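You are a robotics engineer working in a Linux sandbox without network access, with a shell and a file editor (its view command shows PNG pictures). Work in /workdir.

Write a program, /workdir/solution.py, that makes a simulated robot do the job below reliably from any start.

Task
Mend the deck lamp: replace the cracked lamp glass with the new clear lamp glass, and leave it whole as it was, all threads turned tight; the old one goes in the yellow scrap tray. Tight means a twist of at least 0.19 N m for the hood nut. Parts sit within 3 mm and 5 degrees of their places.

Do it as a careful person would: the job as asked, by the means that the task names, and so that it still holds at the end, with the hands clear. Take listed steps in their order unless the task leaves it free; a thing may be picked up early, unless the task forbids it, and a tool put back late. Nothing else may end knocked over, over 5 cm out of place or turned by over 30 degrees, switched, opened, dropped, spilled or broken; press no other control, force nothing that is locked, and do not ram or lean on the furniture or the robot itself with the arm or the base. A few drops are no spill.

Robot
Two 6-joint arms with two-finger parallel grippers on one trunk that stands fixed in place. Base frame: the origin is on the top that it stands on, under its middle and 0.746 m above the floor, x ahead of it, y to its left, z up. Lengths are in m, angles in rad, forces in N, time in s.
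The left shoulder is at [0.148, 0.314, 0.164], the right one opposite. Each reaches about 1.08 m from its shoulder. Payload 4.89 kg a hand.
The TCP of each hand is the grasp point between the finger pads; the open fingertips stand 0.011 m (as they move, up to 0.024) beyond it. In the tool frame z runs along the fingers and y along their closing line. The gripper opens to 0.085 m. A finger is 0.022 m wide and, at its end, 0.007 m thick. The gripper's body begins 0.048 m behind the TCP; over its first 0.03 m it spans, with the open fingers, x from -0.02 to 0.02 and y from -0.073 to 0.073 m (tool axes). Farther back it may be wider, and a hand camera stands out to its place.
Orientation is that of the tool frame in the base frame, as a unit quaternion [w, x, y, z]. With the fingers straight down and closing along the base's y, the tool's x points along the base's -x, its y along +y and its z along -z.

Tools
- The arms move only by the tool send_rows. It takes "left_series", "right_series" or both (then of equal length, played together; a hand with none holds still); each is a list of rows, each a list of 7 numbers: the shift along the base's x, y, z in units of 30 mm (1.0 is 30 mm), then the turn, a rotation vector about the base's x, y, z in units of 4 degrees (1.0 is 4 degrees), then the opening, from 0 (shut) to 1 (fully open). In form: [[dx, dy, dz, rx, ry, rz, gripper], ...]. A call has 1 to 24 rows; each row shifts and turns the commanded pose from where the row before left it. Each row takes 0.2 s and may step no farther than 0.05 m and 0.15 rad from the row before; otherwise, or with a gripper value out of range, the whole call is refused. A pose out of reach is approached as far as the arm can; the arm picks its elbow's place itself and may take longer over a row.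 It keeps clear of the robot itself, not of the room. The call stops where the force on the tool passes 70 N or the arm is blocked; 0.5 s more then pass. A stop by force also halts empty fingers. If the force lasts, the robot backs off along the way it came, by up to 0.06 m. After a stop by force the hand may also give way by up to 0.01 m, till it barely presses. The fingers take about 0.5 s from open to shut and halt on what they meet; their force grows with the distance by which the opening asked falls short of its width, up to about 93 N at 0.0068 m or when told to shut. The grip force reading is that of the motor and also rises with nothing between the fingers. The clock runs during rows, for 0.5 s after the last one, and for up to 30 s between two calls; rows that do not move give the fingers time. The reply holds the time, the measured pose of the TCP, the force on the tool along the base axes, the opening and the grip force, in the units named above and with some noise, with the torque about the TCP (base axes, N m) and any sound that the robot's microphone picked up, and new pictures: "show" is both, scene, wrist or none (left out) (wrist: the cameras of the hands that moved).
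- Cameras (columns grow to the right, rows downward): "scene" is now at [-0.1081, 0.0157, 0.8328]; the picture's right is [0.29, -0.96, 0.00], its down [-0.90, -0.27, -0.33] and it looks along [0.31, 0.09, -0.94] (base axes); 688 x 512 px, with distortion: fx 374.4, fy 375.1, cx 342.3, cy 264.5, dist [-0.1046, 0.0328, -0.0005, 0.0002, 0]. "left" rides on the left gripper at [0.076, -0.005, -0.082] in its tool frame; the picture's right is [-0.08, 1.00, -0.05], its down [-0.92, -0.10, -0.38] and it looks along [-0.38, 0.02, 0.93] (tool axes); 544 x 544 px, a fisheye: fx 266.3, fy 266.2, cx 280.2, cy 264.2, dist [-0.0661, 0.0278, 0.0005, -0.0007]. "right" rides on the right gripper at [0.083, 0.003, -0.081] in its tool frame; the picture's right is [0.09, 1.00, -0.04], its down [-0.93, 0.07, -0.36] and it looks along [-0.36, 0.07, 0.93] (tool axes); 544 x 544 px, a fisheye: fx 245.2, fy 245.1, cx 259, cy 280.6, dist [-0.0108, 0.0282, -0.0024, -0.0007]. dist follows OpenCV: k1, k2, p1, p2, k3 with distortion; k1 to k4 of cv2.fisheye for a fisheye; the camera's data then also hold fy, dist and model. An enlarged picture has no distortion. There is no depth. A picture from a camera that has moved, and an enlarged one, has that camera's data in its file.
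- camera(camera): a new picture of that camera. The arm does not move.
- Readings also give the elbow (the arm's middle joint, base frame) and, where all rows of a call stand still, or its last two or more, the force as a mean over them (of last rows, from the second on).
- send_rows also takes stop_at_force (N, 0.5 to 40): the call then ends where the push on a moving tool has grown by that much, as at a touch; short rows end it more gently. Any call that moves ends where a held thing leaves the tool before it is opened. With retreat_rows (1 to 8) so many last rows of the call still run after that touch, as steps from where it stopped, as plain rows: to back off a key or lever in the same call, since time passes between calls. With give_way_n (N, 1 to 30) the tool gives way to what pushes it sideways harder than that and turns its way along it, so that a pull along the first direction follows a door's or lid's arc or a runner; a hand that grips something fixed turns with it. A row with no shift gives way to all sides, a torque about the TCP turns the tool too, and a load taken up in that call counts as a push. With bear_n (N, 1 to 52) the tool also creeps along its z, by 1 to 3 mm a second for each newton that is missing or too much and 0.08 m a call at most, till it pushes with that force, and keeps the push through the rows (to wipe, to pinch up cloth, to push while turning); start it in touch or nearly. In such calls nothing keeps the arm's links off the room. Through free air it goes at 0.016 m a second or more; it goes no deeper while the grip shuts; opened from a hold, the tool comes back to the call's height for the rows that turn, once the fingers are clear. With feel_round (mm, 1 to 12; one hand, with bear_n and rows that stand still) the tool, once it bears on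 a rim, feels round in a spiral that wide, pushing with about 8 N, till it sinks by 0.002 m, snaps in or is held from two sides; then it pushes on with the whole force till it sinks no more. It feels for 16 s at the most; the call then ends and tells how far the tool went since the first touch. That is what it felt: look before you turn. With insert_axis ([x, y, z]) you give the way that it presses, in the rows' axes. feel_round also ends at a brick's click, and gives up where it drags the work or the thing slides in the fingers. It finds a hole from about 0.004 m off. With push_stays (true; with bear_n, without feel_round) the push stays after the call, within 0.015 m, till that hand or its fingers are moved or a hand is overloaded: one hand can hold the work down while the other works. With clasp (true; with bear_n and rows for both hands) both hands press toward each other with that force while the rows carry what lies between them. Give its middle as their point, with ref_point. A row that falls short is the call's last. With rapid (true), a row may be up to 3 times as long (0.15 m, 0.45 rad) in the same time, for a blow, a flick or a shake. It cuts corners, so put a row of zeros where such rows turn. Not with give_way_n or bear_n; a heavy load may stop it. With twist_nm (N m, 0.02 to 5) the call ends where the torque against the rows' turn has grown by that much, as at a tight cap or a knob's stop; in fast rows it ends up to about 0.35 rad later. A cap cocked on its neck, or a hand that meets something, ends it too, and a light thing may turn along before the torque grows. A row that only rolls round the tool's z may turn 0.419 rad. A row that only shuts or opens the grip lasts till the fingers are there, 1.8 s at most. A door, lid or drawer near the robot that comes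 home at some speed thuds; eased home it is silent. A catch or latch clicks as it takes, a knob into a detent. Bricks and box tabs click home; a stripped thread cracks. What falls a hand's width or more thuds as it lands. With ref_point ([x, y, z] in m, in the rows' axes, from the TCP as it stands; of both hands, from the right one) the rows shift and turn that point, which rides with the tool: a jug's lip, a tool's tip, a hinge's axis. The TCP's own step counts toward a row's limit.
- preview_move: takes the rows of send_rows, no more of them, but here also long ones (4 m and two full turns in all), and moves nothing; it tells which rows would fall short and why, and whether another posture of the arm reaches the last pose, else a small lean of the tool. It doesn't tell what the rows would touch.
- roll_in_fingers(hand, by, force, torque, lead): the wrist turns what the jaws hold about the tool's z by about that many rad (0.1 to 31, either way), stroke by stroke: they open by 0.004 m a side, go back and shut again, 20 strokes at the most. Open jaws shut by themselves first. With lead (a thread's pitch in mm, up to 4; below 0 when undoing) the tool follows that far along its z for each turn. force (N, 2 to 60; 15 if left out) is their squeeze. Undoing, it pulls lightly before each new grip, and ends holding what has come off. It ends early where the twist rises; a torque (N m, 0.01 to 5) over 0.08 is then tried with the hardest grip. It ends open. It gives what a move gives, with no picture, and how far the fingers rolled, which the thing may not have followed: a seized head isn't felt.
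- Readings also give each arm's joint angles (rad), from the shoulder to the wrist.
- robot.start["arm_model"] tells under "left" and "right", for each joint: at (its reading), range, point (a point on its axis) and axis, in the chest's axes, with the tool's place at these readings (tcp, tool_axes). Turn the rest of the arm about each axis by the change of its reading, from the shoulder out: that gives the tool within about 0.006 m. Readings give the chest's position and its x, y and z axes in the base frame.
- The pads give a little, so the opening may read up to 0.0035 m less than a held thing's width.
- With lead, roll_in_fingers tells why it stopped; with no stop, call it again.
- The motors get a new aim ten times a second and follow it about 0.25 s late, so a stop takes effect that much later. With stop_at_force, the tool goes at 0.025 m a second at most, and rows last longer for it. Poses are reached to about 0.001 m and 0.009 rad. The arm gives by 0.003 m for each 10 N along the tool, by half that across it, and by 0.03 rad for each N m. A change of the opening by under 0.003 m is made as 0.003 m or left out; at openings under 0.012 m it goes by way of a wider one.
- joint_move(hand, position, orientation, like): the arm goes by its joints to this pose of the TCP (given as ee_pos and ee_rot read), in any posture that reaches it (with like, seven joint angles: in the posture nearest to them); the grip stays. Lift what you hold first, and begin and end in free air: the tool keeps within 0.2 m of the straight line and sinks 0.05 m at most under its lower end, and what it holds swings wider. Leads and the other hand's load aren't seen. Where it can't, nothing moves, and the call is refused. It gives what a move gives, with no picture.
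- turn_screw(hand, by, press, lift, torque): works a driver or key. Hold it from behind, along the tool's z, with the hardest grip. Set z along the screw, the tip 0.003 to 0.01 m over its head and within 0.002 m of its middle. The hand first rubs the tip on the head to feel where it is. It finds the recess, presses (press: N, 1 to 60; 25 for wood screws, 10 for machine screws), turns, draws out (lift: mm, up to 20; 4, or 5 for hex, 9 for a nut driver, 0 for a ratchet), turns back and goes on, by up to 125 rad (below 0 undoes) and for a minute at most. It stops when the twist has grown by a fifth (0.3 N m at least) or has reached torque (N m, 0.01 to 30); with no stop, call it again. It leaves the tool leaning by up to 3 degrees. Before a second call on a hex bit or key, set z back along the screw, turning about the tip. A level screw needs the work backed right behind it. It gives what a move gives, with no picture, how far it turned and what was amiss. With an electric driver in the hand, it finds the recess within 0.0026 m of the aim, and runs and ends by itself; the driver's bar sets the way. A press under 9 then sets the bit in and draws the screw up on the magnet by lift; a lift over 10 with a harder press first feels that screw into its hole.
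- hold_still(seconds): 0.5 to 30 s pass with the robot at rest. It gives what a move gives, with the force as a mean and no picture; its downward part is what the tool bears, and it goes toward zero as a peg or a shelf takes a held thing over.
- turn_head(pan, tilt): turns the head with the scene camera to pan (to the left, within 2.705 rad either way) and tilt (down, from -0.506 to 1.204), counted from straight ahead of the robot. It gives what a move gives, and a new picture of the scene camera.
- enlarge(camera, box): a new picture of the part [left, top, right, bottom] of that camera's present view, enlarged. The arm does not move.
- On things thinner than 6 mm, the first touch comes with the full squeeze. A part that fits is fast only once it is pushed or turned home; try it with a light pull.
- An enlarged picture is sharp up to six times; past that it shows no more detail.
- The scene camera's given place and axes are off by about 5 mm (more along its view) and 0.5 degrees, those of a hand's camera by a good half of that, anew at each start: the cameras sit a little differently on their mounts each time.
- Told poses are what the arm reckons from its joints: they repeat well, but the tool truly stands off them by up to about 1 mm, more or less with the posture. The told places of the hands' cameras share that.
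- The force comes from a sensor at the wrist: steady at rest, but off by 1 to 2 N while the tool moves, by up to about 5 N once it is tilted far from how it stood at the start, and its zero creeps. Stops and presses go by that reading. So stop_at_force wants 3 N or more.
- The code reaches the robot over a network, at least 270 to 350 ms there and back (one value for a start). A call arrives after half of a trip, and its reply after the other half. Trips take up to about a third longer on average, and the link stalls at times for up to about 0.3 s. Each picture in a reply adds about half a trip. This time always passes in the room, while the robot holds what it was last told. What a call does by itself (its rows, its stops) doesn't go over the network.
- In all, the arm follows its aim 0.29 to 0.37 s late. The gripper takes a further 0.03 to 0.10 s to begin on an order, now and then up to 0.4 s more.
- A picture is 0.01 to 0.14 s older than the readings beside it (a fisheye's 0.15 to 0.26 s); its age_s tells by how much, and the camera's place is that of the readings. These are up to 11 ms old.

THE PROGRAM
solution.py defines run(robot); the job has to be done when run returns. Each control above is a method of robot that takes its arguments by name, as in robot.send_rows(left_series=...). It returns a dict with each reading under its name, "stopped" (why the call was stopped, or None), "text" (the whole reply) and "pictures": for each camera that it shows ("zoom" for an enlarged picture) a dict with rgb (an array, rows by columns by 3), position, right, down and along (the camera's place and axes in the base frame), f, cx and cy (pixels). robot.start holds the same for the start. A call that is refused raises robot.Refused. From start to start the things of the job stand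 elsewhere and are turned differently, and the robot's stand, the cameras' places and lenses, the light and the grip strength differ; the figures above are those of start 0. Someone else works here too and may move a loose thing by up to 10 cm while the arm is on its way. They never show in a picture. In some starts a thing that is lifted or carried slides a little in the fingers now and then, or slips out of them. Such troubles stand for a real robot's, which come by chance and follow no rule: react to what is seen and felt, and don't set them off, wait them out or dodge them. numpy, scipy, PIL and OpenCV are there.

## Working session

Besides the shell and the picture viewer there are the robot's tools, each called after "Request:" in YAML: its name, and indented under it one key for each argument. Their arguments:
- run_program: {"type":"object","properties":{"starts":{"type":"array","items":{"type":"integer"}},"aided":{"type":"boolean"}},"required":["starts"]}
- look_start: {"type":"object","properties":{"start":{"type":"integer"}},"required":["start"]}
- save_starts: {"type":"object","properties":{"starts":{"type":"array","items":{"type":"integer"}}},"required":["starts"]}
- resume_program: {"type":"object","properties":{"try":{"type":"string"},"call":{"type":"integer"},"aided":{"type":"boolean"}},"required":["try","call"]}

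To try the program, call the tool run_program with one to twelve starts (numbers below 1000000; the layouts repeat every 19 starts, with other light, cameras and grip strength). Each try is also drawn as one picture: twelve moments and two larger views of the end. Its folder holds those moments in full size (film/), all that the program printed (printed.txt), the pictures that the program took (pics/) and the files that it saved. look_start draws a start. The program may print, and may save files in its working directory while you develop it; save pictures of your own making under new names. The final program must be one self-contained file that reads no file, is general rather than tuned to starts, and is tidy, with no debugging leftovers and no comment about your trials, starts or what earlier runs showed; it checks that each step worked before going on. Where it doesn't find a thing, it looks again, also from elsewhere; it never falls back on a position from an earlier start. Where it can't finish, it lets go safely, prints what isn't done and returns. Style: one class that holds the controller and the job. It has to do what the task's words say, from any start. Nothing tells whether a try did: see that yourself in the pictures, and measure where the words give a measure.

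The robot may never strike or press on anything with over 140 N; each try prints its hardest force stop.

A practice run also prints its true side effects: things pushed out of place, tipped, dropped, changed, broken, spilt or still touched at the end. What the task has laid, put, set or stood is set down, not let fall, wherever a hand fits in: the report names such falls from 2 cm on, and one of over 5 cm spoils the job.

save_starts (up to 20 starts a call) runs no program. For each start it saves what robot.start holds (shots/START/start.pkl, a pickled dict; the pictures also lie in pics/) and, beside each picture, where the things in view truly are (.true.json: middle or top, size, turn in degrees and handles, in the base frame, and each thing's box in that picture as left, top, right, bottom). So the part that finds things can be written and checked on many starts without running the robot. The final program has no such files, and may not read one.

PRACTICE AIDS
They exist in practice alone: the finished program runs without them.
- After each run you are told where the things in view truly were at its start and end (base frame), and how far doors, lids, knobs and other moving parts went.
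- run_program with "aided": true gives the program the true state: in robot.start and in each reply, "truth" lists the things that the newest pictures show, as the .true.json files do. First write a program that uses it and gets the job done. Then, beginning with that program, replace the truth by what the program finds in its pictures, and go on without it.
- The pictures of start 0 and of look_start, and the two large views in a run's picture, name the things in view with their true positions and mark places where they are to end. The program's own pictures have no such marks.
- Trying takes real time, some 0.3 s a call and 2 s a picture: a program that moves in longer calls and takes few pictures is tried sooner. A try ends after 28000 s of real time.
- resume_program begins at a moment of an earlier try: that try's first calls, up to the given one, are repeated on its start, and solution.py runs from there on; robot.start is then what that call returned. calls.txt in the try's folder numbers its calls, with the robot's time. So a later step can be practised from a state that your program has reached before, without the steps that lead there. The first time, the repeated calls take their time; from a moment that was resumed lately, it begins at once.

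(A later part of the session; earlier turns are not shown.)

View /workdir/v/scenes0.png

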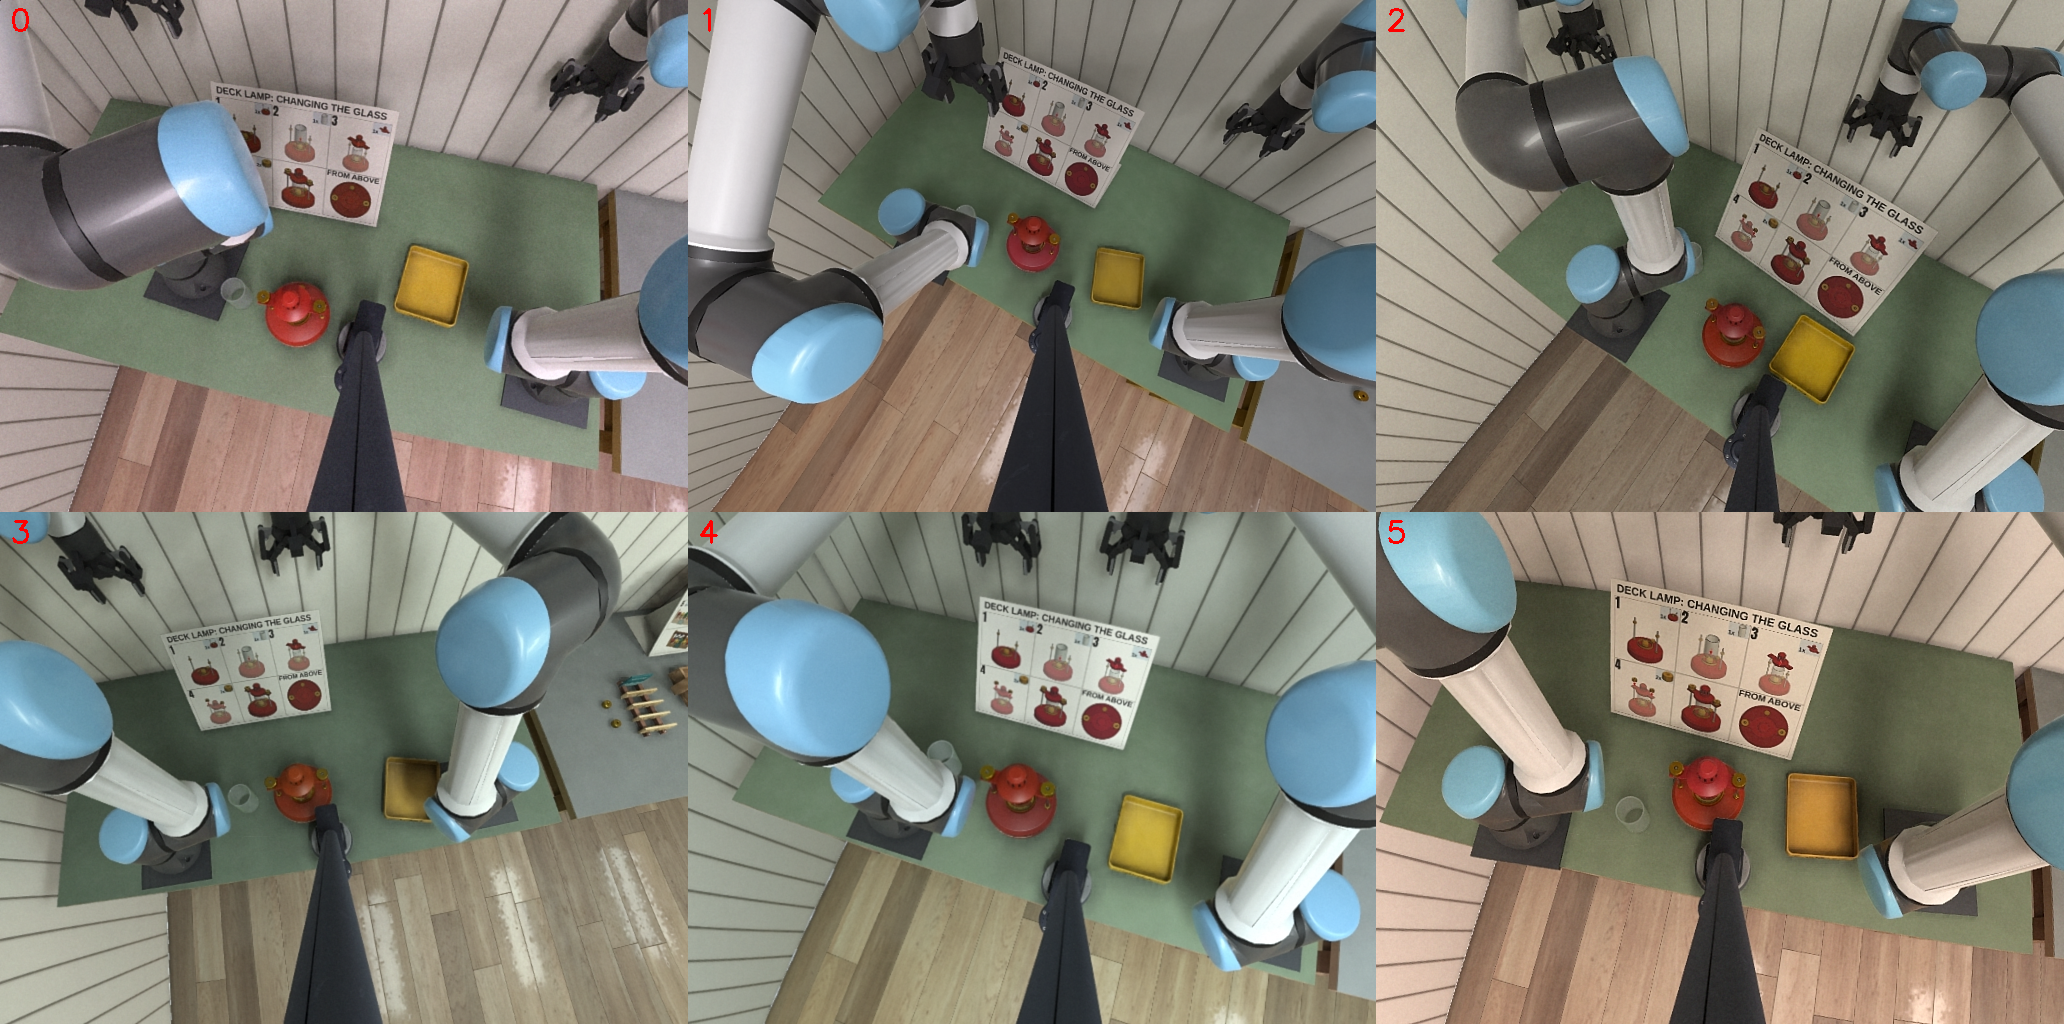

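View /workdir/v/scenes1.png

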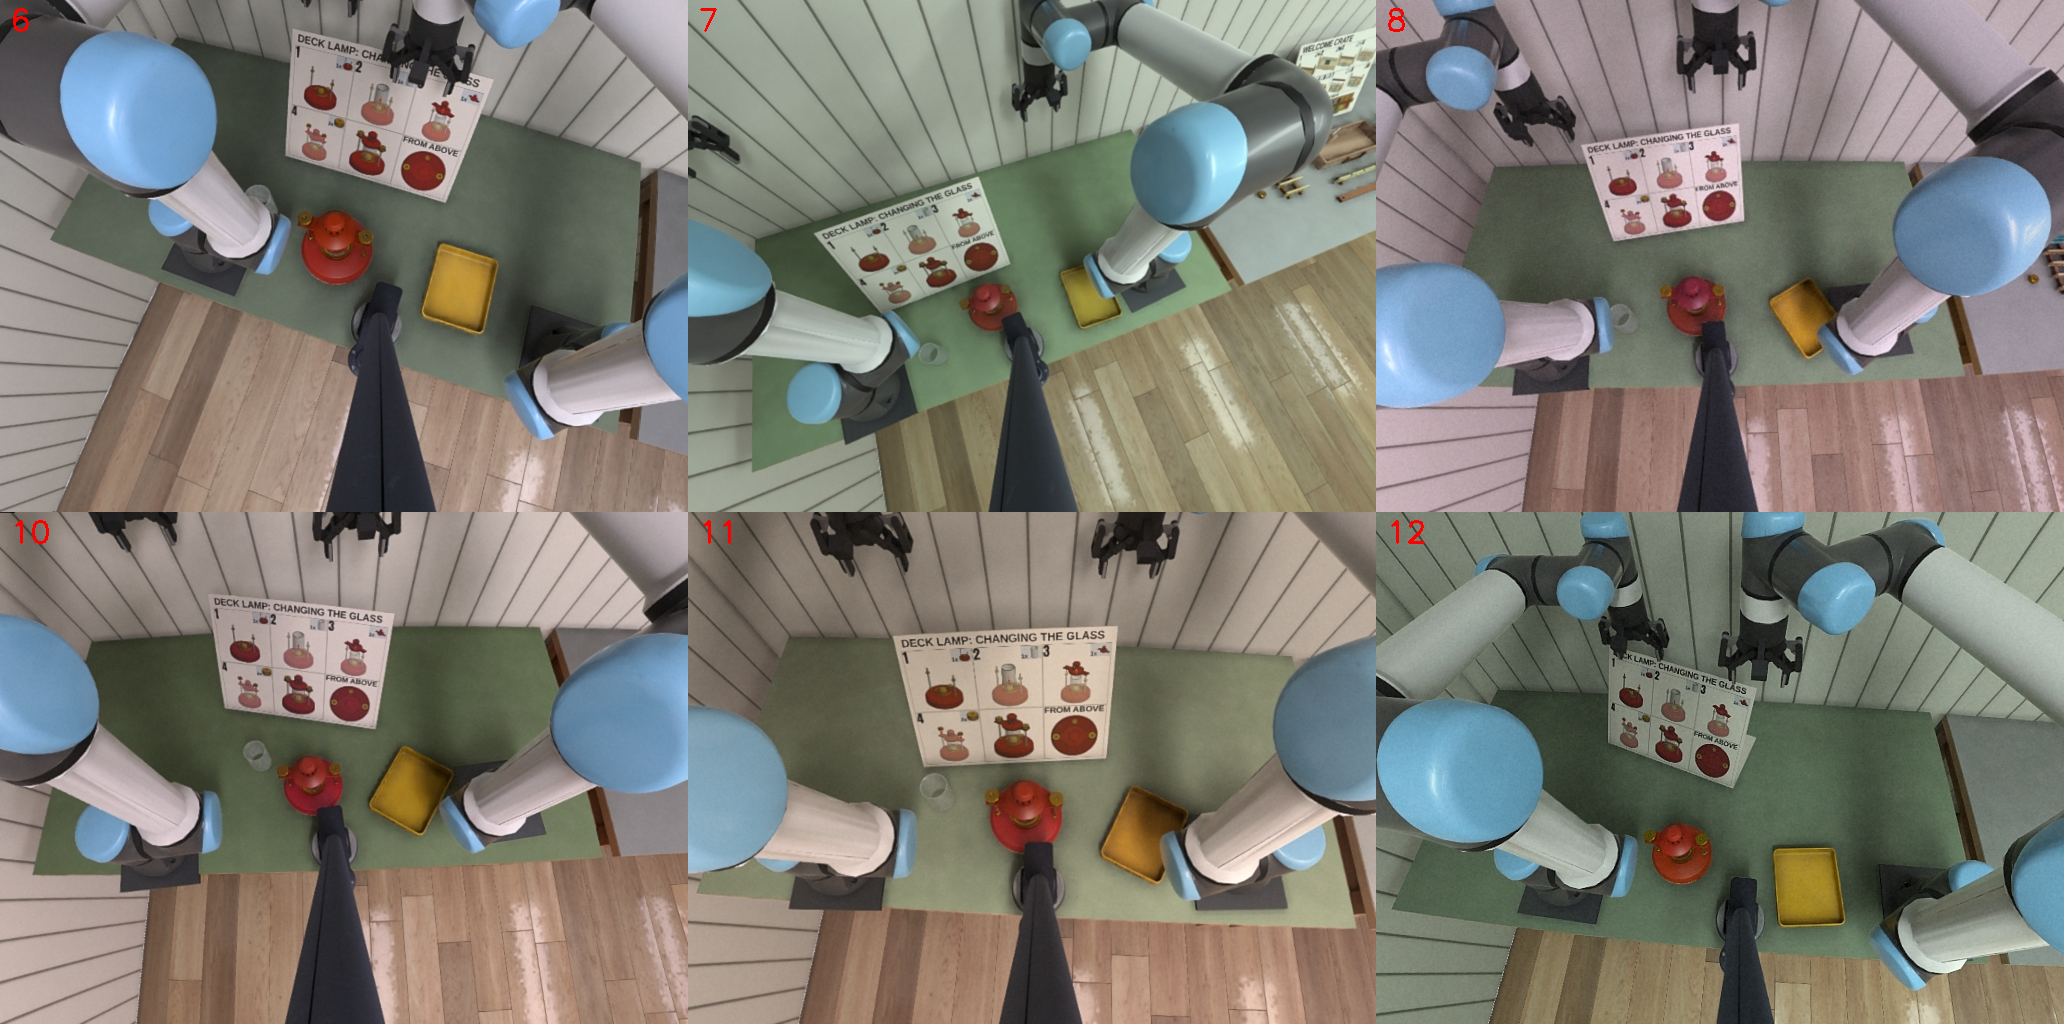

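View /workdir/v/scenes2.png

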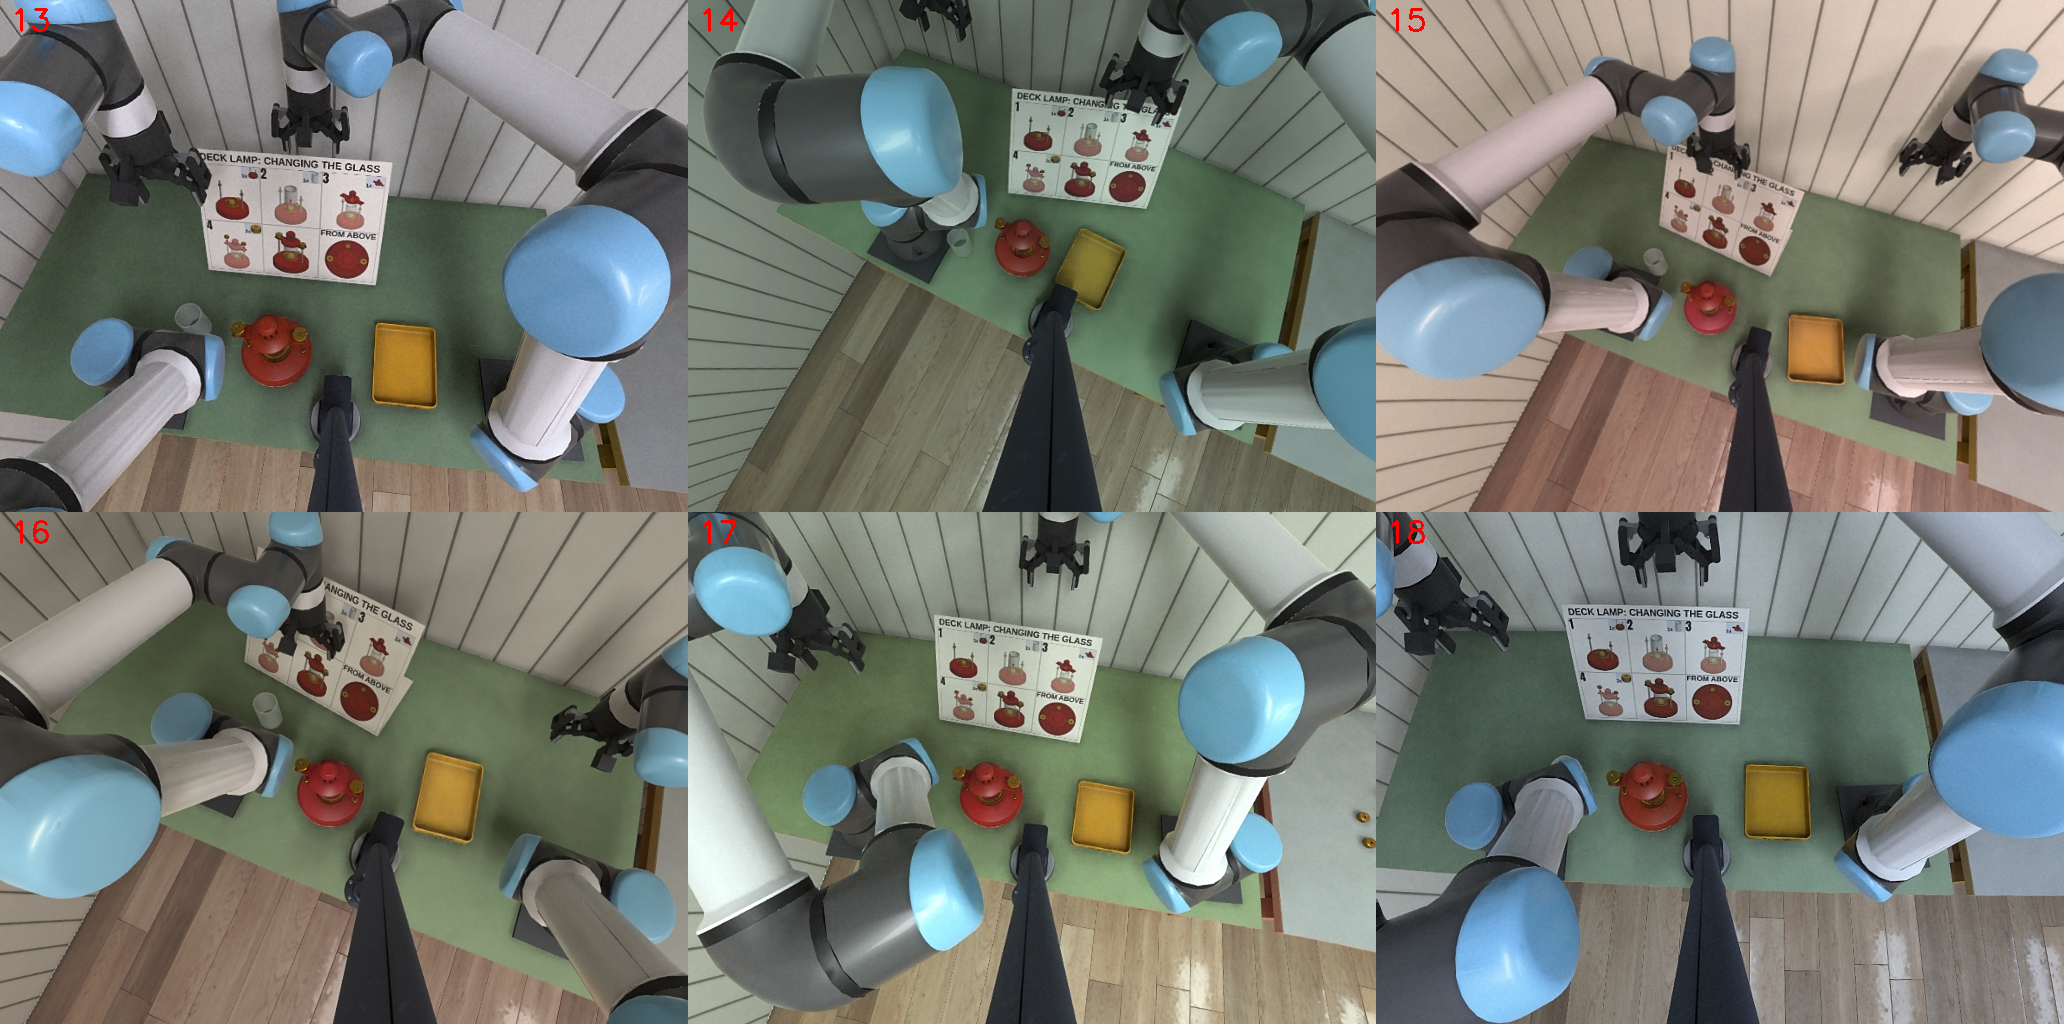

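```bash
cd /workdir; cat > solution.py <<'EOF'
def run(robot):
    print(robot.start.keys())
    for box in ([200,105,440,265],[205,130,320,215],[310,130,425,215],[205,190,320,260],[310,185,425,260],[285,255,390,350],[225,250,275,305]):
        r = robot.enlarge(camera="scene", box=box)
        print(r["text"], {k:(v if k!='rgb' else v.shape) for k,v in r["pictures"]["zoom"].items()})
    print(r.get("truth"))
EOF
```

```text
(no output)
```

Request:
run_program:
  starts: [11]
  aided: true

```text
start 11: the program ran to its end; ended at 4 s after 7 calls; force stops 0; side effects: none; picture: runs/002_start11/film.png
truly, at the start (base frame, m): clear lamp glass middle [0.199, 0.217, 0.032], turned -83.0 degrees; lamp hood middle [0.15, 0.027, 0.144], turned -93.0 degrees; hood nut middle [0.153, 0.087, 0.134], turned -93.0 degrees; hood nut middle [0.147, -0.033, 0.134], turned -93.0 degrees; cracked lamp glass middle [0.15, 0.027, 0.079], turned -93.0 degrees; yellow scrap tray top [0.115, -0.228, -0.006], turned -118.0 degrees; leaflet middle [0.386, 0.059, 0.125], turned -87.0 degrees
truly, at the end (base frame, m): clear lamp glass middle [0.199, 0.217, 0.032], turned -83.0 degrees; lamp hood middle [0.15, 0.027, 0.144], turned -93.0 degrees; hood nut middle [0.153, 0.087, 0.134], turned -93.0 degrees; hood nut middle [0.147, -0.033, 0.134], turned -93.0 degrees; cracked lamp glass middle [0.15, 0.027, 0.079], turned -93.0 degrees; yellow scrap tray top [0.115, -0.228, -0.006], turned -118.0 degrees; leaflet middle [0.386, 0.059, 0.125], turned -87.0 degrees
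its own {'position': array([-1.021e-01, -2.000e-04,  8.355e-01]), 'right': array([-0.0034, -1.    ,  0.    ]), 'down': array([-0.9284,  0.0031, -0.3715]), 'along': array([ 0.3715, -0.0013, -0.9284]), 'f': 2346.4, 'cx': 234.9, 'cy': 836.8, 'age_s': 0.055, 'rgb': (510, 688, 3)}
5.89 times; it has an f, cx and cy of its own {'position': array([-1.021e-01, -2.000e-04,  8.355e-01]), 'right': array([-0.0034, -1.    ,  0.    ]), 'down': array([-0.9284,  0.0031, -0.3715]), 'along': array([ 0.3715, -0.0013, -0.9284]), 'f': 2354.8, 'cx': 860.7, 'cy': 527.0, 'age_s': 0.046, 'rgb': (510, 688, 3)}
5.94 times; it has an f, cx and cy of its own {'position': array([-1.021e-01, -2.000e-04,  8.355e-01]), 'right': array([-0.0034, -1.    ,  0.    ]), 'down': array([-0.9284,  0.0031, -0.3715]), 'along': array([ 0.3715, -0.0013, -0.9284]), 'f': 2373.3, 'cx': 234.4, 'cy': 542.7, 'age_s': 0.028, 'rgb': (510, 688, 3)}
5.36 times; it has an f, cx and cy of its own {'position': array([-1.021e-01, -2.000e-04,  8.355e-01]), 'right': array([-0.0034, -1.    ,  0.    ]), 'down': array([-0.9284,  0.0031, -0.3715]), 'along': array([ 0.3715, -0.0013, -0.9284]), 'f': 2142.4, 'cx': 407.4, 'cy': 84.1, 'age_s': 0.033, 'rgb': (510, 688, 3)}
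9.24 times; it has an f, cx and cy of its own {'position': array([-1.021e-01, -2.000e-04,  8.355e-01]), 'right': array([-0.0034, -1.    ,  0.    ]), 'down': array([-0.9284,  0.0031, -0.3715]), 'along': array([ 0.3715, -0.0013, -0.9284]), 'f': 3689.4, 'cx': 1265.1, 'cy': 192.7, 'age_s': 0.049, 'rgb': (510, 688, 3)}
[{'name': 'clear lamp glass', 'centre': [0.199, 0.217, 0.032], 'size': [0.058, 0.056, 0.082], 'yaw': -83.0, 'tilt': 0, 'foot_top_z': [-0.01, 0.073]}, {'name': 'lamp hood', 'centre': [0.15, 0.027, 0.144], 'size': [0.144, 0.08, 0.062], 'yaw': -93.0, 'tilt': 0, 'foot_top_z': [0.113, 0.175]}, {'name': 'hood nut', 'centre': [0.153, 0.087, 0.134], 'size': [0.027, 0.027, 0.014], 'yaw': -93.0, 'tilt': 0, 'foot_top_z': [0.127, 0.141]}, {'name': 'hood nut', 'centre': [0.147, -0.033, 0.134], 'size': [0.027, 0.027, 0.014], 'yaw': -93.0, 'tilt': 0, 'foot_top_z': [0.127, 0.141]}, {'name': 'cracked lamp glass', 'centre': [0.15, 0.027, 0.079], 'size': [0.058, 0.056, 0.082], 'yaw': -93.0, 'tilt': 0, 'foot_top_z': [0.038, 0.12]}, {'name': 'yellow scrap tray', 'top': [0.115, -0.228, -0.006], 'size': [0.13, 0.171], 'yaw': -118.0}, {'name': 'leaflet', 'centre': [0.386, 0.059, 0.125], 'size': [0.425, 0.195, 0.269], 'yaw': -87.0, 'tilt': 0, 'foot_top_z': [-0.01, 0.259]}]
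```

```bash
cd /workdir; ls -R runs/002_start11 | head -50; cat runs/002_start11/calls.txt; head -c 1500 runs/002_start11/printed.txt; python3 -c "
import cv2,glob,numpy as np
f=sorted(glob.glob('runs/002_start11/pics/*zoom*.png')); print(f)
im=[cv2.imread(x) for x in f]
cv2.imwrite('v/a.png',np.vstack([np.hstack(im[1:3]),np.hstack(im[3:5])]))
cv2.imwrite('v/b.png',np.hstack(im[5:7]))
"
```

```text
runs/002_start11:
calls.txt
film
film.png
pics
printed.txt
solution.py

runs/002_start11/film:
00_0s.png
01_0s.png
02_0s.png
03_0s.png
04_0s.png
05_0s.png
06_4s.png
07_4s.png
08_4s.png
09_4s.png
10_4s.png
11_4s.png

runs/002_start11/pics:
000_left.json
000_left.png
000_right.json
000_right.png
000_scene.json
000_scene.png
001_zoom.json
001_zoom.png
002_zoom.json
002_zoom.png
003_zoom.json
003_zoom.png
004_zoom.json
004_zoom.png
005_zoom.json
005_zoom.png
006_zoom.json
006_zoom.png
007_zoom.json
007_zoom.png
1 0.2 s enlarge
2 0.8 s enlarge
3 1.3 s enlarge
4 1.9 s enlarge
5 2.4 s enlarge
6 3.0 s enlarge
7 3.5 s enlarge
dict_keys(['stopped', 'text', 'time', 'left_ee_pos', 'left_ee_rot', 'left_force', 'left_wrist_torque', 'left_gripper_width', 'left_grasp_force', 'left_joint angles', 'left_elbow', 'right_ee_pos', 'right_ee_rot', 'right_force', 'right_wrist_torque', 'right_gripper_width', 'right_grasp_force', 'right_joint angles', 'right_elbow', 'chest position', 'chest axes', 'head pan, tilt', 'truth', 'pictures', 'arm_model'])
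2.81 times; it has an f, cx and cy of its own {'position': array([-1.021e-01, -2.000e-04,  8.355e-01]), 'right': array([-0.0034, -1.    ,  0.    ]), 'down': array([-0.9284,  0.0031, -0.3715]), 'along': array([ 0.3715, -0.0013, -0.9284]), 'f': 1121.2, 'cx': 428.3, 'cy': 500.6, 'age_s': 0.024, 'rgb': (510, 688, 3)}
5.82 times; it has an f, cx and cy of its own {'position': array([-1.021e-01, -2.000e-04,  8.355e-01]), 'right': array([-0.0034, -1.    ,  0.    ]), 'down': array([-0.9284,  0.0031, -0.3715]), 'along': array([ 0.3715, -0.0013, -0.9284]), 'f': 2324.5, 'cx': 856.7, 'cy': 833.8, 'age_s': 0.049, 'rgb': (510, 688, 3)}
5.87 times; it has an f, cx and cy of its own {'position': array([-1.021e-01, -2.000e-04,  8.355e-01]), 'right': array([-0.0034, -1.    ,  0.    ]), 'down': array([-0.9284,  0.0031, -0.3715]), 'along': array([ 0.3715, -0.0013, -0.9284]), 'f': 2346.4, 'cx': 234.9, 'cy': 836.8, 'age_s': 0.055, 'rgb': (510, 688, 3)}
5.89 times; it has an f, cx and cy of its own {'position': array([-1.021e-01, -2.000e-04,  8.355e-01]), 'right': array([-0.0034, -1.    ,  0['runs/002_start11/pics/001_zoom.png', 'runs/002_start11/pics/002_zoom.png', 'runs/002_start11/pics/003_zoom.png', 'runs/002_start11/pics/004_zoom.png', 'runs/002_start11/pics/005_zoom.png', 'runs/002_start11/pics/006_zoom.png', 'runs/002_start11/pics/007_zoom.png']
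```

View /workdir/v/a.png

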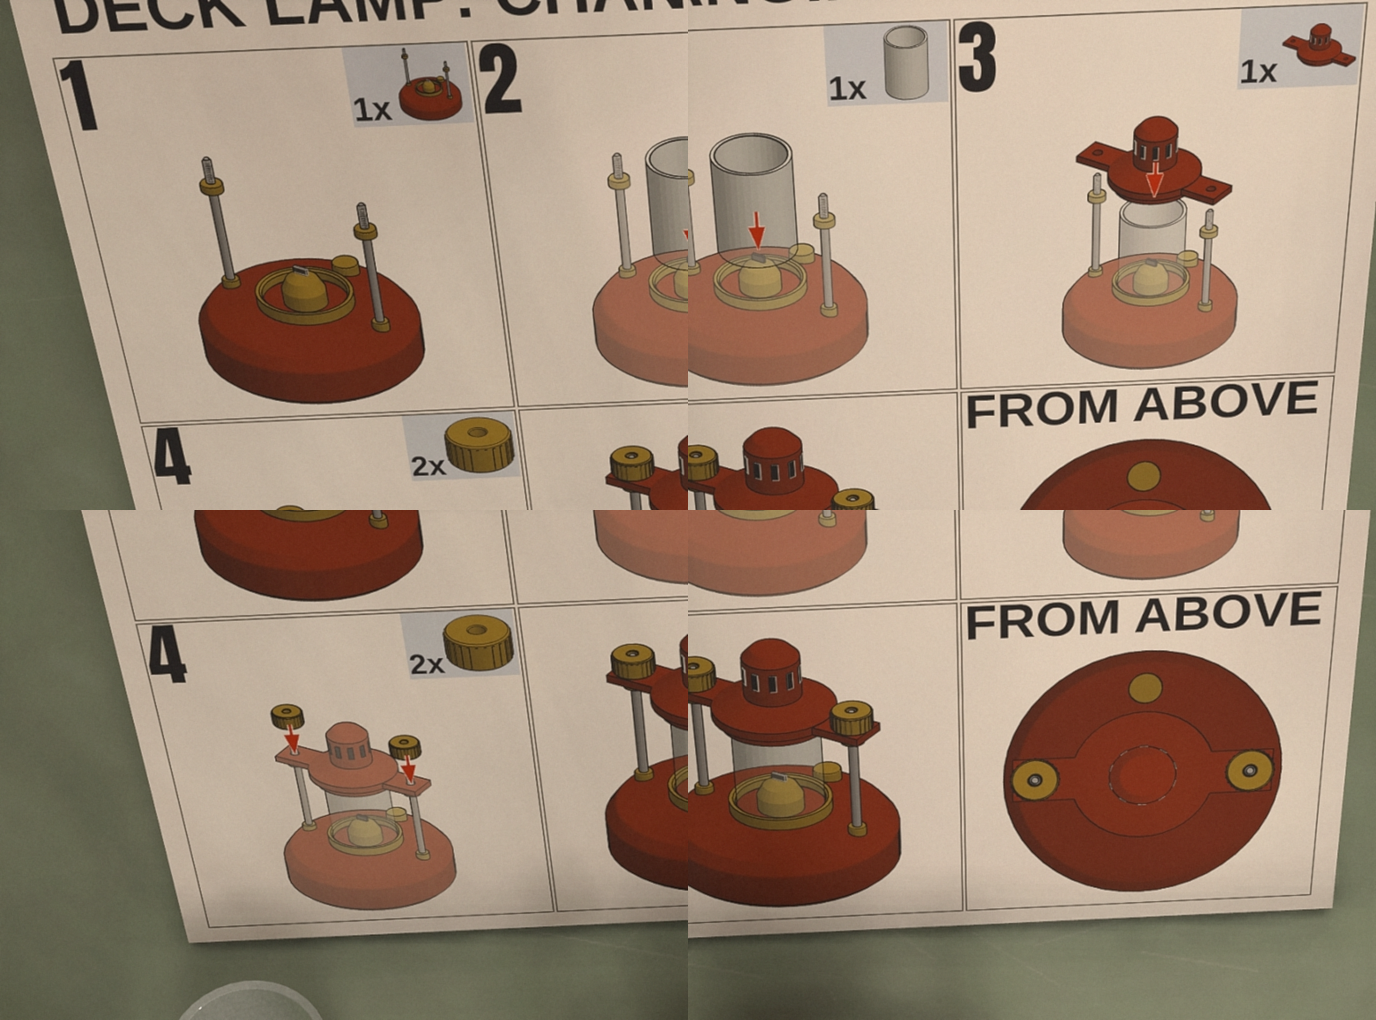

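View /workdir/v/b.png

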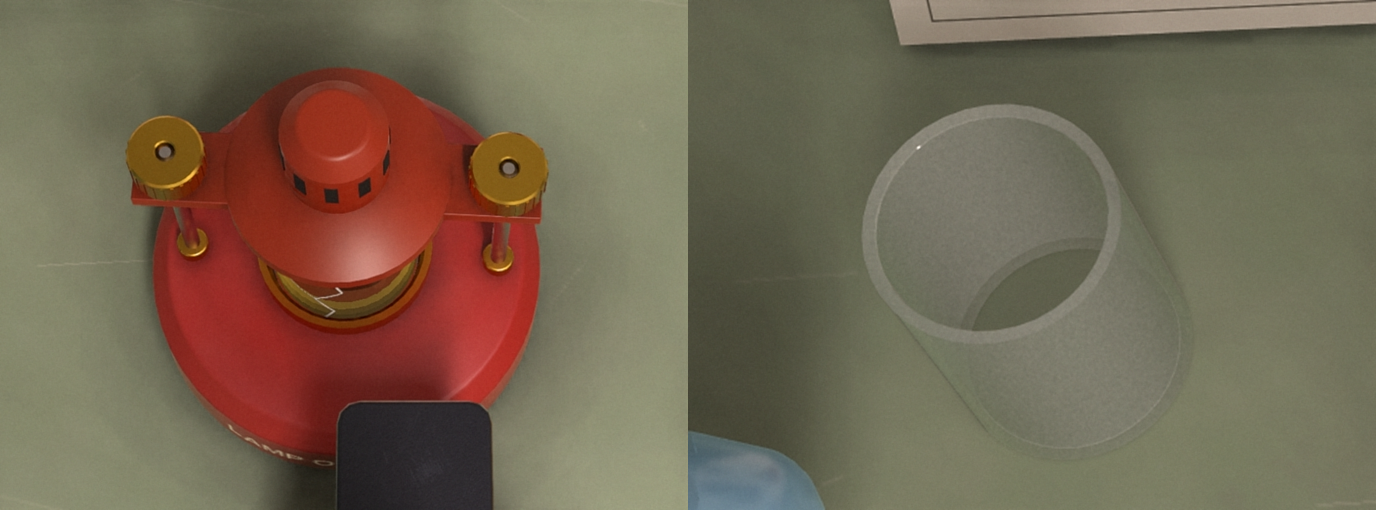

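View /workdir/runs/002_start11/film.png

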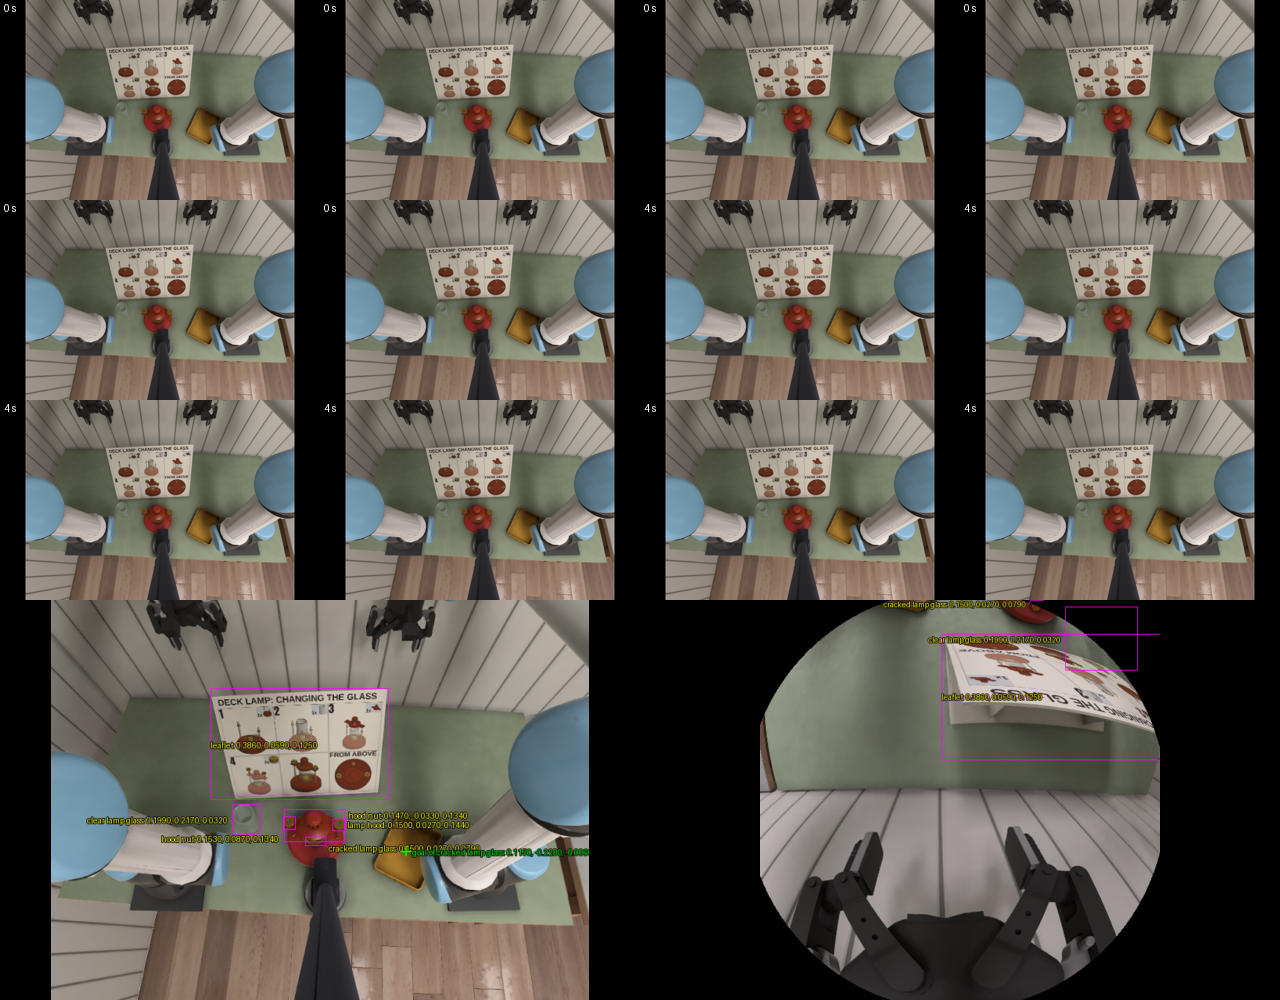

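Request:
look_start:
  start: 9

```text
start 9: the simulator could not run this start; take another
```

```bash
mkdir -p /workdir/dev; cd /workdir/dev; cat > base.py <<'EOF'
import numpy as np, cv2, json, pickle
from scipy.spatial.transform import Rotation as Rot
np.set_printoptions(precision=4, suppress=True, linewidth=150)

def down(yaw, tilt=0.0):
    """tool frame: fingers down, yaw about base z; tilt about tool y"""
    return Rot.from_rotvec([0,0,yaw]).as_matrix() @ np.diag([-1.,1,-1]) @ Rot.from_rotvec([0,tilt,0]).as_matrix()
def q2R(q): return Rot.from_quat([q[1],q[2],q[3],q[0]]).as_matrix()
def R2q(R):
    q=Rot.from_matrix(R).as_quat(); return [float(q[3]),float(q[0]),float(q[1]),float(q[2])]
def cam_R(p): return np.array([p['right'],p['down'],p['along']],float)
def project(p, X):
    X=np.asarray(X,float); c=(X-np.asarray(p['position']))@cam_R(p).T
    x,y,z=c[...,0],c[...,1],c[...,2]
    m=p.get('model'); fy=p.get('fy',p['f'])
    if m=='fisheye':
        r=np.hypot(x,y)+1e-12; t=np.arctan2(r,z); k=p['dist']
        d=t*(1+k[0]*t**2+k[1]*t**4+k[2]*t**6+k[3]*t**8); u,v=x*d/r,y*d/r
    else:
        u,v=x/z,y/z
        if m:
            k=p['dist']; r2=u*u+v*v; g=1+k[0]*r2+k[1]*r2**2+k[4]*r2**3
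            u,v=u*g+2*k[2]*u*v+k[3]*(r2+2*u*u), v*g+k[2]*(r2+2*v*v)+2*k[3]*u*v
    return np.stack([p['f']*u+p['cx'],fy*v+p['cy']],-1)
def rays(p, uv):
    uv=np.asarray(uv,float); m=p.get('model'); fy=p.get('fy',p['f'])
    a,b=(uv[...,0]-p['cx'])/p['f'],(uv[...,1]-p['cy'])/fy
    if m=='fisheye':
        d=np.hypot(a,b)+1e-12; t=d.copy(); k=p['dist']
        for _ in range(12): t=d/(1+k[0]*t**2+k[1]*t**4+k[2]*t**6+k[3]*t**8)
        c=np.stack([a/d*np.sin(t),b/d*np.sin(t),np.cos(t)],-1)
    else:
        u,v=a,b
        if m:
            k=p['dist']
            for _ in range(12):
                r2=u*u+v*v; g=1+k[0]*r2+k[1]*r2**2+k[4]*r2**3
                u,v=(a-2*k[2]*u*v-k[3]*(r2+2*u*u))/g,(b-k[2]*(r2+2*v*v)-2*k[3]*u*v)/g
        c=np.stack([u,v,np.ones_like(u)],-1); c/=np.linalg.norm(c,axis=-1,keepdims=True)
    return c@cam_R(p)
def on_plane(p, uv, z):
    d=rays(p,uv); o=np.asarray(p['position']); return o+d*((z-o[2])/d[...,2])[...,None]
def load_pic(path):
    p=json.load(open(path.replace('.png','.json'))); p['rgb']=cv2.imread(path)[...,::-1].copy(); return p

def fk(model, q):
    R=np.eye(3); t=np.zeros(3); pts=[]; axs=[]
    for i in range(7):
        a=np.array(model['axis'][i]); p=np.array(model['point'][i])
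        pts.append(R@p+t); axs.append(R@a)
        if i==2: continue
        Ri=Rot.from_rotvec(a/np.linalg.norm(a)*(q[i]-model['at'][i])).as_matrix()
        t=t+R@(p-Ri@p); R=R@Ri
    off=np.array([0,0,.164])
    return R@np.array(model['tcp'])+t+off, R@np.array(model['tool_axes']).T, np.array(pts)+off, np.array(axs)

class Bot:
    def __init__(s, robot):
        s.r=robot; s.last=robot.start; s.open={'left':1.0,'right':1.0}
        s.truth={}
    def pos(s,h): return np.array(s.last[h+'_ee_pos'])
    def rot(s,h): return q2R(s.last[h+'_ee_rot'])
    def rep(s,h,tag=''):
        l=s.last
        print(f"[{l['time']:.1f}] {tag} {h} p={s.pos(h)} rv={np.degrees(Rot.from_matrix(s.rot(h)@down(0).T).as_rotvec()).round(2)} F={l[h+'_force']} T={l[h+'_wrist_torque']} w={l[h+'_gripper_width']} g={l[h+'_grasp_force']} q={l[h+'_joint angles']} stop={l['stopped']}")
    def call(s,name,**k):
        r=getattr(s.r,name)(**k)
        if 'left_ee_pos' in r: s.last=r
        return r
    def rows(s,h,p,R=None,opening=None,step=.04,turn=.13):
        d=np.asarray(p)-s.pos(h)
        rv=np.zeros(3) if R is None else Rot.from_matrix(R@s.rot(h).T).as_rotvec()
        n=int(max(1,np.ceil(np.linalg.norm(d)/step),np.ceil(np.linalg.norm(rv)/turn)))
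        if opening is not None: s.open[h]=opening
        return [[*map(float,d/n/.03),*map(float,np.degrees(rv/n)/4),float(s.open[h])]]*n
    def go(s,h,p,R=None,opening=None,step=.04,turn=.13,**k):
        rows=s.rows(h,p,R,opening,step,turn)
        for i in range(0,len(rows),24):
            r=s.call('send_rows',**{h+'_series':rows[i:i+24]},show='none',**k)
            if r['stopped']: break
        s.rep(h,'go'); return r
    def grip(s,h,width,n=1):
        s.open[h]=float(np.clip(width/.085,0,1))
        r=s.call('send_rows',**{h+'_series':[[0,0,0,0,0,0,s.open[h]]]*n},show='none'); s.rep(h,'grip'); return r
    def pic(s,c): return s.call('camera',camera=c)['pictures'][c]
    def zoom(s,c,box): return s.call('enlarge',camera=c,box=[int(round(b)) for b in box])['pictures']['zoom']
    def zoom_at(s,c,pic,X,half):
        u,v=project(pic,X); H,W=pic['rgb'].shape[:2]
        u=np.clip(u,half,W-half); v=np.clip(v,half,H-half)
        return s.zoom(c,[u-half,v-half,u+half,v+half])
def things(truth):
    out={}
    for t in truth: out.setdefault(t['name'],[]).append(t)
    return out
EOF
cat > e1.py <<'EOF'
def run(robot):
    b=Bot(robot); T=things(robot.start['truth'])
    L=np.array(T['lamp hood'][0]['centre'])
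    b.go('left',[.5,.45,.45]); b.go('right',[.45,-.3,.42])
    # look at the mast from the right hand
    r=b.call('preview_move',right_series=[[-10,10,0,0,0,0,1],[-3,0,0,0,0,0,1],[-3,0,0,0,0,0,1]]); print(r['text']); print(r.keys())
    b.go('right',[.35,-.25,.42],down(np.radians(130),0))
    b.go('right',[.35,-.25,.42],down(np.radians(130),np.radians(-50)))
    b.pic('right'); print(b.last['text'])
    b.go('right',[.35,-.25,.42],down(np.radians(90),0))
    b.go('right',[L[0],L[1]-.1,.32],down(np.radians(90),0))
    p=b.pic('right'); b.pic('scene'); b.zoom_at('right',p,L,90)
    b.go('right',[L[0],L[1],.22],down(np.radians(90),0))
    p=b.pic('right'); b.pic('scene'); b.zoom_at('right',p,L,120);b.pic('left')
    b.go('right',[L[0],L[1],.22],down(np.radians(180),0))
    p=b.pic('right'); b.pic('scene'); b.zoom_at('right',p,L,140)
    for n in T['hood nut']: b.zoom_at('right',p,n['centre'],45)
    b.go('right',[L[0],L[1],.22],down(np.radians(90),0))
    b.go('right',[L[0],L[1],.22],down(np.radians(0),0))
    p=b.pic('right'); b.pic('scene'); b.zoom_at('right',p,L,140)
EOF
cat base.py e1.py > ../solution.py
```

```text
(no output)
```

Request:
run_program:
  starts: [4]
  aided: true

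```text
start 4: the program ran to its end; ended at 39 s after 27 calls; force stops 0; side effects: none; picture: runs/004_start4/film.png
truly, at the start (base frame, m): clear lamp glass middle [0.187, 0.347, 0.041], turned -91.0 degrees; lamp hood middle [0.145, 0.147, 0.159], turned -91.0 degrees; hood nut middle [0.146, 0.209, 0.148], turned -91.0 degrees; hood nut middle [0.145, 0.085, 0.148], turned -91.0 degrees; cracked lamp glass middle [0.145, 0.147, 0.091], turned -91.0 degrees; yellow scrap tray top [0.142, -0.143, 0.003], turned -91.0 degrees; leaflet middle [0.444, 0.144, 0.122], turned -91.0 degrees
truly, at the end (base frame, m): clear lamp glass middle [0.187, 0.347, 0.041], turned -91.0 degrees; lamp hood middle [0.149, 0.145, 0.159], turned -93.0 degrees; hood nut middle [0.151, 0.208, 0.148], turned -93.0 degrees; hood nut middle [0.146, 0.083, 0.148], turned -93.0 degrees; cracked lamp glass middle [0.148, 0.146, 0.091], turned -92.0 degrees; yellow scrap tray top [0.142, -0.143, 0.003], turned -91.0 degrees; deck lamp middle [0.149, 0.145, 0.076], turned -93.0 degrees; leaflet middle [0.444, 0.144, 0.122], turned -91.0 degrees; scrap tray middle [0.142, -0.143, 0.014], turned -91.0 degrees
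 m and 0.0 rad; no clear posture reaches the last pose from here; it does with the tool turned by [-0.524, 0.0, 0.0] rad about the base axes)
dict_keys(['stopped', 'text', 'right hand would fall short', 'truth', 'pictures'])
[9.8] go right p=[ 0.3505 -0.2489  0.4194] rv=[ -0.43  -0.43 130.3 ] F=[0.4, 0.3, -0.1] T=[-0.02, 0.05, 0.0] w=0.0852 g=0.0 q=[0.124, -0.41, 0.0, 1.705, 1.302, 1.571, -2.15] stop=None
[12.2] go right p=[ 0.3504 -0.25    0.4207] rv=[ 56.1  -26.15 119.94] F=[3.8, 1.0, -0.1] T=[-0.16, 0.39, 0.34] w=0.0852 g=0.1 q=[-0.265, -0.166, 0.0, 1.576, 0.634, 1.119, -2.721] stop=None
time: 12.2
left_ee_pos: [0.4998, 0.45, 0.4498]
left_ee_rot: [0.001, 0.0, 1.0, 0.0]
left_force: [-0.1, -0.3, -0.2]
left_wrist_torque: [0.04, -0.02, -0.02]
left_gripper_width: 0.0852
left_grasp_force: 0.1
left_joint angles: [-0.377, -0.136, 0.0, 1.431, 1.295, 1.571, -0.379]
left_elbow: [0.0091, 0.392, 0.585]
right_ee_pos: [0.3504, -0.25, 0.4207]
right_ee_rot: [-0.179, 0.821, -0.383, -0.384]
right_force: [3.8, 1.0, -0.1]
right_wrist_torque: [-0.16, 0.39, 0.34]
right_gripper_width: 0.0852
right_grasp_force: 0.1
right_joint angles: [-0.265, -0.166, 0.0, 1.576, 0.634, 1.119, -2.721]
right_elbow: [-0.006, -0.3951, 0.5831]
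right joints allow a turn about the tool's z of: [5.76, -0.349]
chest position: [-0.0001, -0.0, 0.164]
chest axes: [[1.0, 0.0, 0.0], [0.0, 1.0, 0.0], [0.0, 0.0, 1.0]]
head pan, tilt: [0.29, 1.189]
[15.6] go right p=[ 0.3505 -0.2501  0.4199] rv=[ 0.25 -0.25 89.68] F=[0.5, 0.0, 0.0] T=[0.02, 0.06, 0.01] w=0.0852 g=0.0 q=[0.115, -0.408, 0.0, 1.7, 1.292, 1.566, -1.45] stop=None
[18.8] go right p=[0.1442 0.0463 0.3195] rv=[ 0.13  0.38 89.84] F=[-0.2, 0.5, -0.1] T=[-0.06, -0.03, 0.02] w=0.0852 g=0.0 q=[1.105, -0.084, 0.0, 1.719, 1.63, 1.569, -0.463] stop=None
[22.2] go right p=[0.1459 0.1475 0.2199] rv=[-0.25  0.13 90.32] F=[0.2, -0.8, 0.4] T=[0.13, 0.02, 0.01] w=0.0852 g=0.1 q=[1.187, 0.202, 0.0, 1.674, 1.873, 1.574, -0.389] stop=None
[27.9] go right p=[0.1449 0.1471 0.2194] rv=[ -0.18   0.   175.99] F=[1.0, -0.3, 0.6] T=[0.05, 0.14, 0.0] w=0.0852 g=0.2 q=[1.187, 0.199, 0.0, 1.681, 1.88, 1.573, -1.883] stop=None
[34.1] go right p=[0.1447 0.1476 0.2197] rv=[-0.13 -0.25 89.84] F=[0.7, -0.6, 0.5] T=[0.09, 0.09, 0.0] w=0.0852 g=0.0 q=[1.189, 0.199, 0.0, 1.681, 1.883, 1.573, -0.38] stop=None
[36.9] go right p=[0.1448 0.1475 0.2193] rv=[ 0.47 -0.23 37.45] F=[0.8, 0.3, -0.4] T=[-0.04, 0.12, 0.01] w=0.0852 g=0.1 q=[1.187, 0.195, 0.0, 1.686, 1.888, 1.569, 0.532] stop=None
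```

```bash
cd /workdir; cat > dev/mont.py <<'EOF'
import sys,cv2,glob,numpy as np,os
def mont(files,out,cols=3,size=None):
    ims=[cv2.imread(f) for f in files]
    if size: ims=[cv2.resize(i,None,fx=size/max(i.shape[:2]),fy=size/max(i.shape[:2]),interpolation=cv2.INTER_AREA) for i in ims]
    H=max(i.shape[0] for i in ims); W=max(i.shape[1] for i in ims)
    rows=(len(ims)+cols-1)//cols; M=np.zeros((rows*H,cols*W,3),np.uint8)
    for k,(i,f) in enumerate(zip(ims,files)):
        i=i.copy(); cv2.putText(i,os.path.basename(f)[:-4],(5,18),0,.6,(255,255,0),2)
        M[k//cols*H:k//cols*H+i.shape[0],k%cols*W:k%cols*W+i.shape[1]]=i
    cv2.imwrite(out,M)
if __name__=='__main__':
    run=glob.glob(f'/workdir/runs/{int(sys.argv[1]):03d}_*')[0]
    ids=[int(x) for x in sys.argv[2].split(',')]
    files=sum([sorted(glob.glob(f'{run}/pics/{i:03d}_*.png')) for i in ids],[])
    mont(files,'/workdir/v/a.png',int(sys.argv[3]) if len(sys.argv)>3 else 3,int(sys.argv[4]) if len(sys.argv)>4 else None)
EOF
ls runs/004_start4/pics/*.png; head -5 runs/004_start4/printed.txt; python3 dev/mont.py 4 1,2,3,4,5,6,7,8,9
```

```text
runs/004_start4/pics/000_left.png
runs/004_start4/pics/000_right.png
runs/004_start4/pics/000_scene.png
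runs/004_start4/pics/008_right.png
runs/004_start4/pics/012_right.png
runs/004_start4/pics/013_scene.png
runs/004_start4/pics/014_zoom.png
runs/004_start4/pics/016_right.png
runs/004_start4/pics/017_scene.png
runs/004_start4/pics/018_zoom.png
runs/004_start4/pics/019_left.png
runs/004_start4/pics/021_right.png
runs/004_start4/pics/023_scene.png
runs/004_start4/pics/024_zoom.png
runs/004_start4/pics/025_zoom.png
runs/004_start4/pics/026_zoom.png
runs/004_start4/pics/030_right.png
runs/004_start4/pics/031_scene.png
runs/004_start4/pics/032_zoom.png
[2.0] go left p=[0.4996 0.4506 0.4503] rv=[-0.11 -0.11 -0.11] F=[-0.2, -0.1, 0.2] T=[0.02, -0.04, -0.02] w=0.0852 g=0.1 q=[-0.38, -0.136, 0.0, 1.429, 1.295, 1.567, -0.382] stop=None
[4.8] go right p=[ 0.4492 -0.2996  0.4195] rv=[ 0.23 -0.11 -0.11] F=[0.9, -0.4, -0.4] T=[0.07, 0.13, 0.0] w=0.0852 g=0.0 q=[-0.038, -0.236, 0.0, 1.59, 1.356, 1.567, -0.037] stop=None
right hand would fall short: row 3 (row 3: the arm would meet the robot's body; short by 0.046 m and 0.0 rad; no clear posture reaches the last pose from here; it does with the tool turned by [-0.524, 0.0, 0.0] rad about the base axes)
dict_keys(['stopped', 'text', 'right hand would fall short', 'truth', 'pictures'])
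[9.8] go right p=[ 0.3505 -0.2489  0.4194] rv=[ -0.43  -0.43 130.3 ] F=[0.4, 0.3, -0.1] T=[-0.02, 0.05, 0.0] w=0.0852 g=0.0 q=[0.124, -0.41, 0.0, 1.705, 1.302, 1.571, -2.15] stop=None
```

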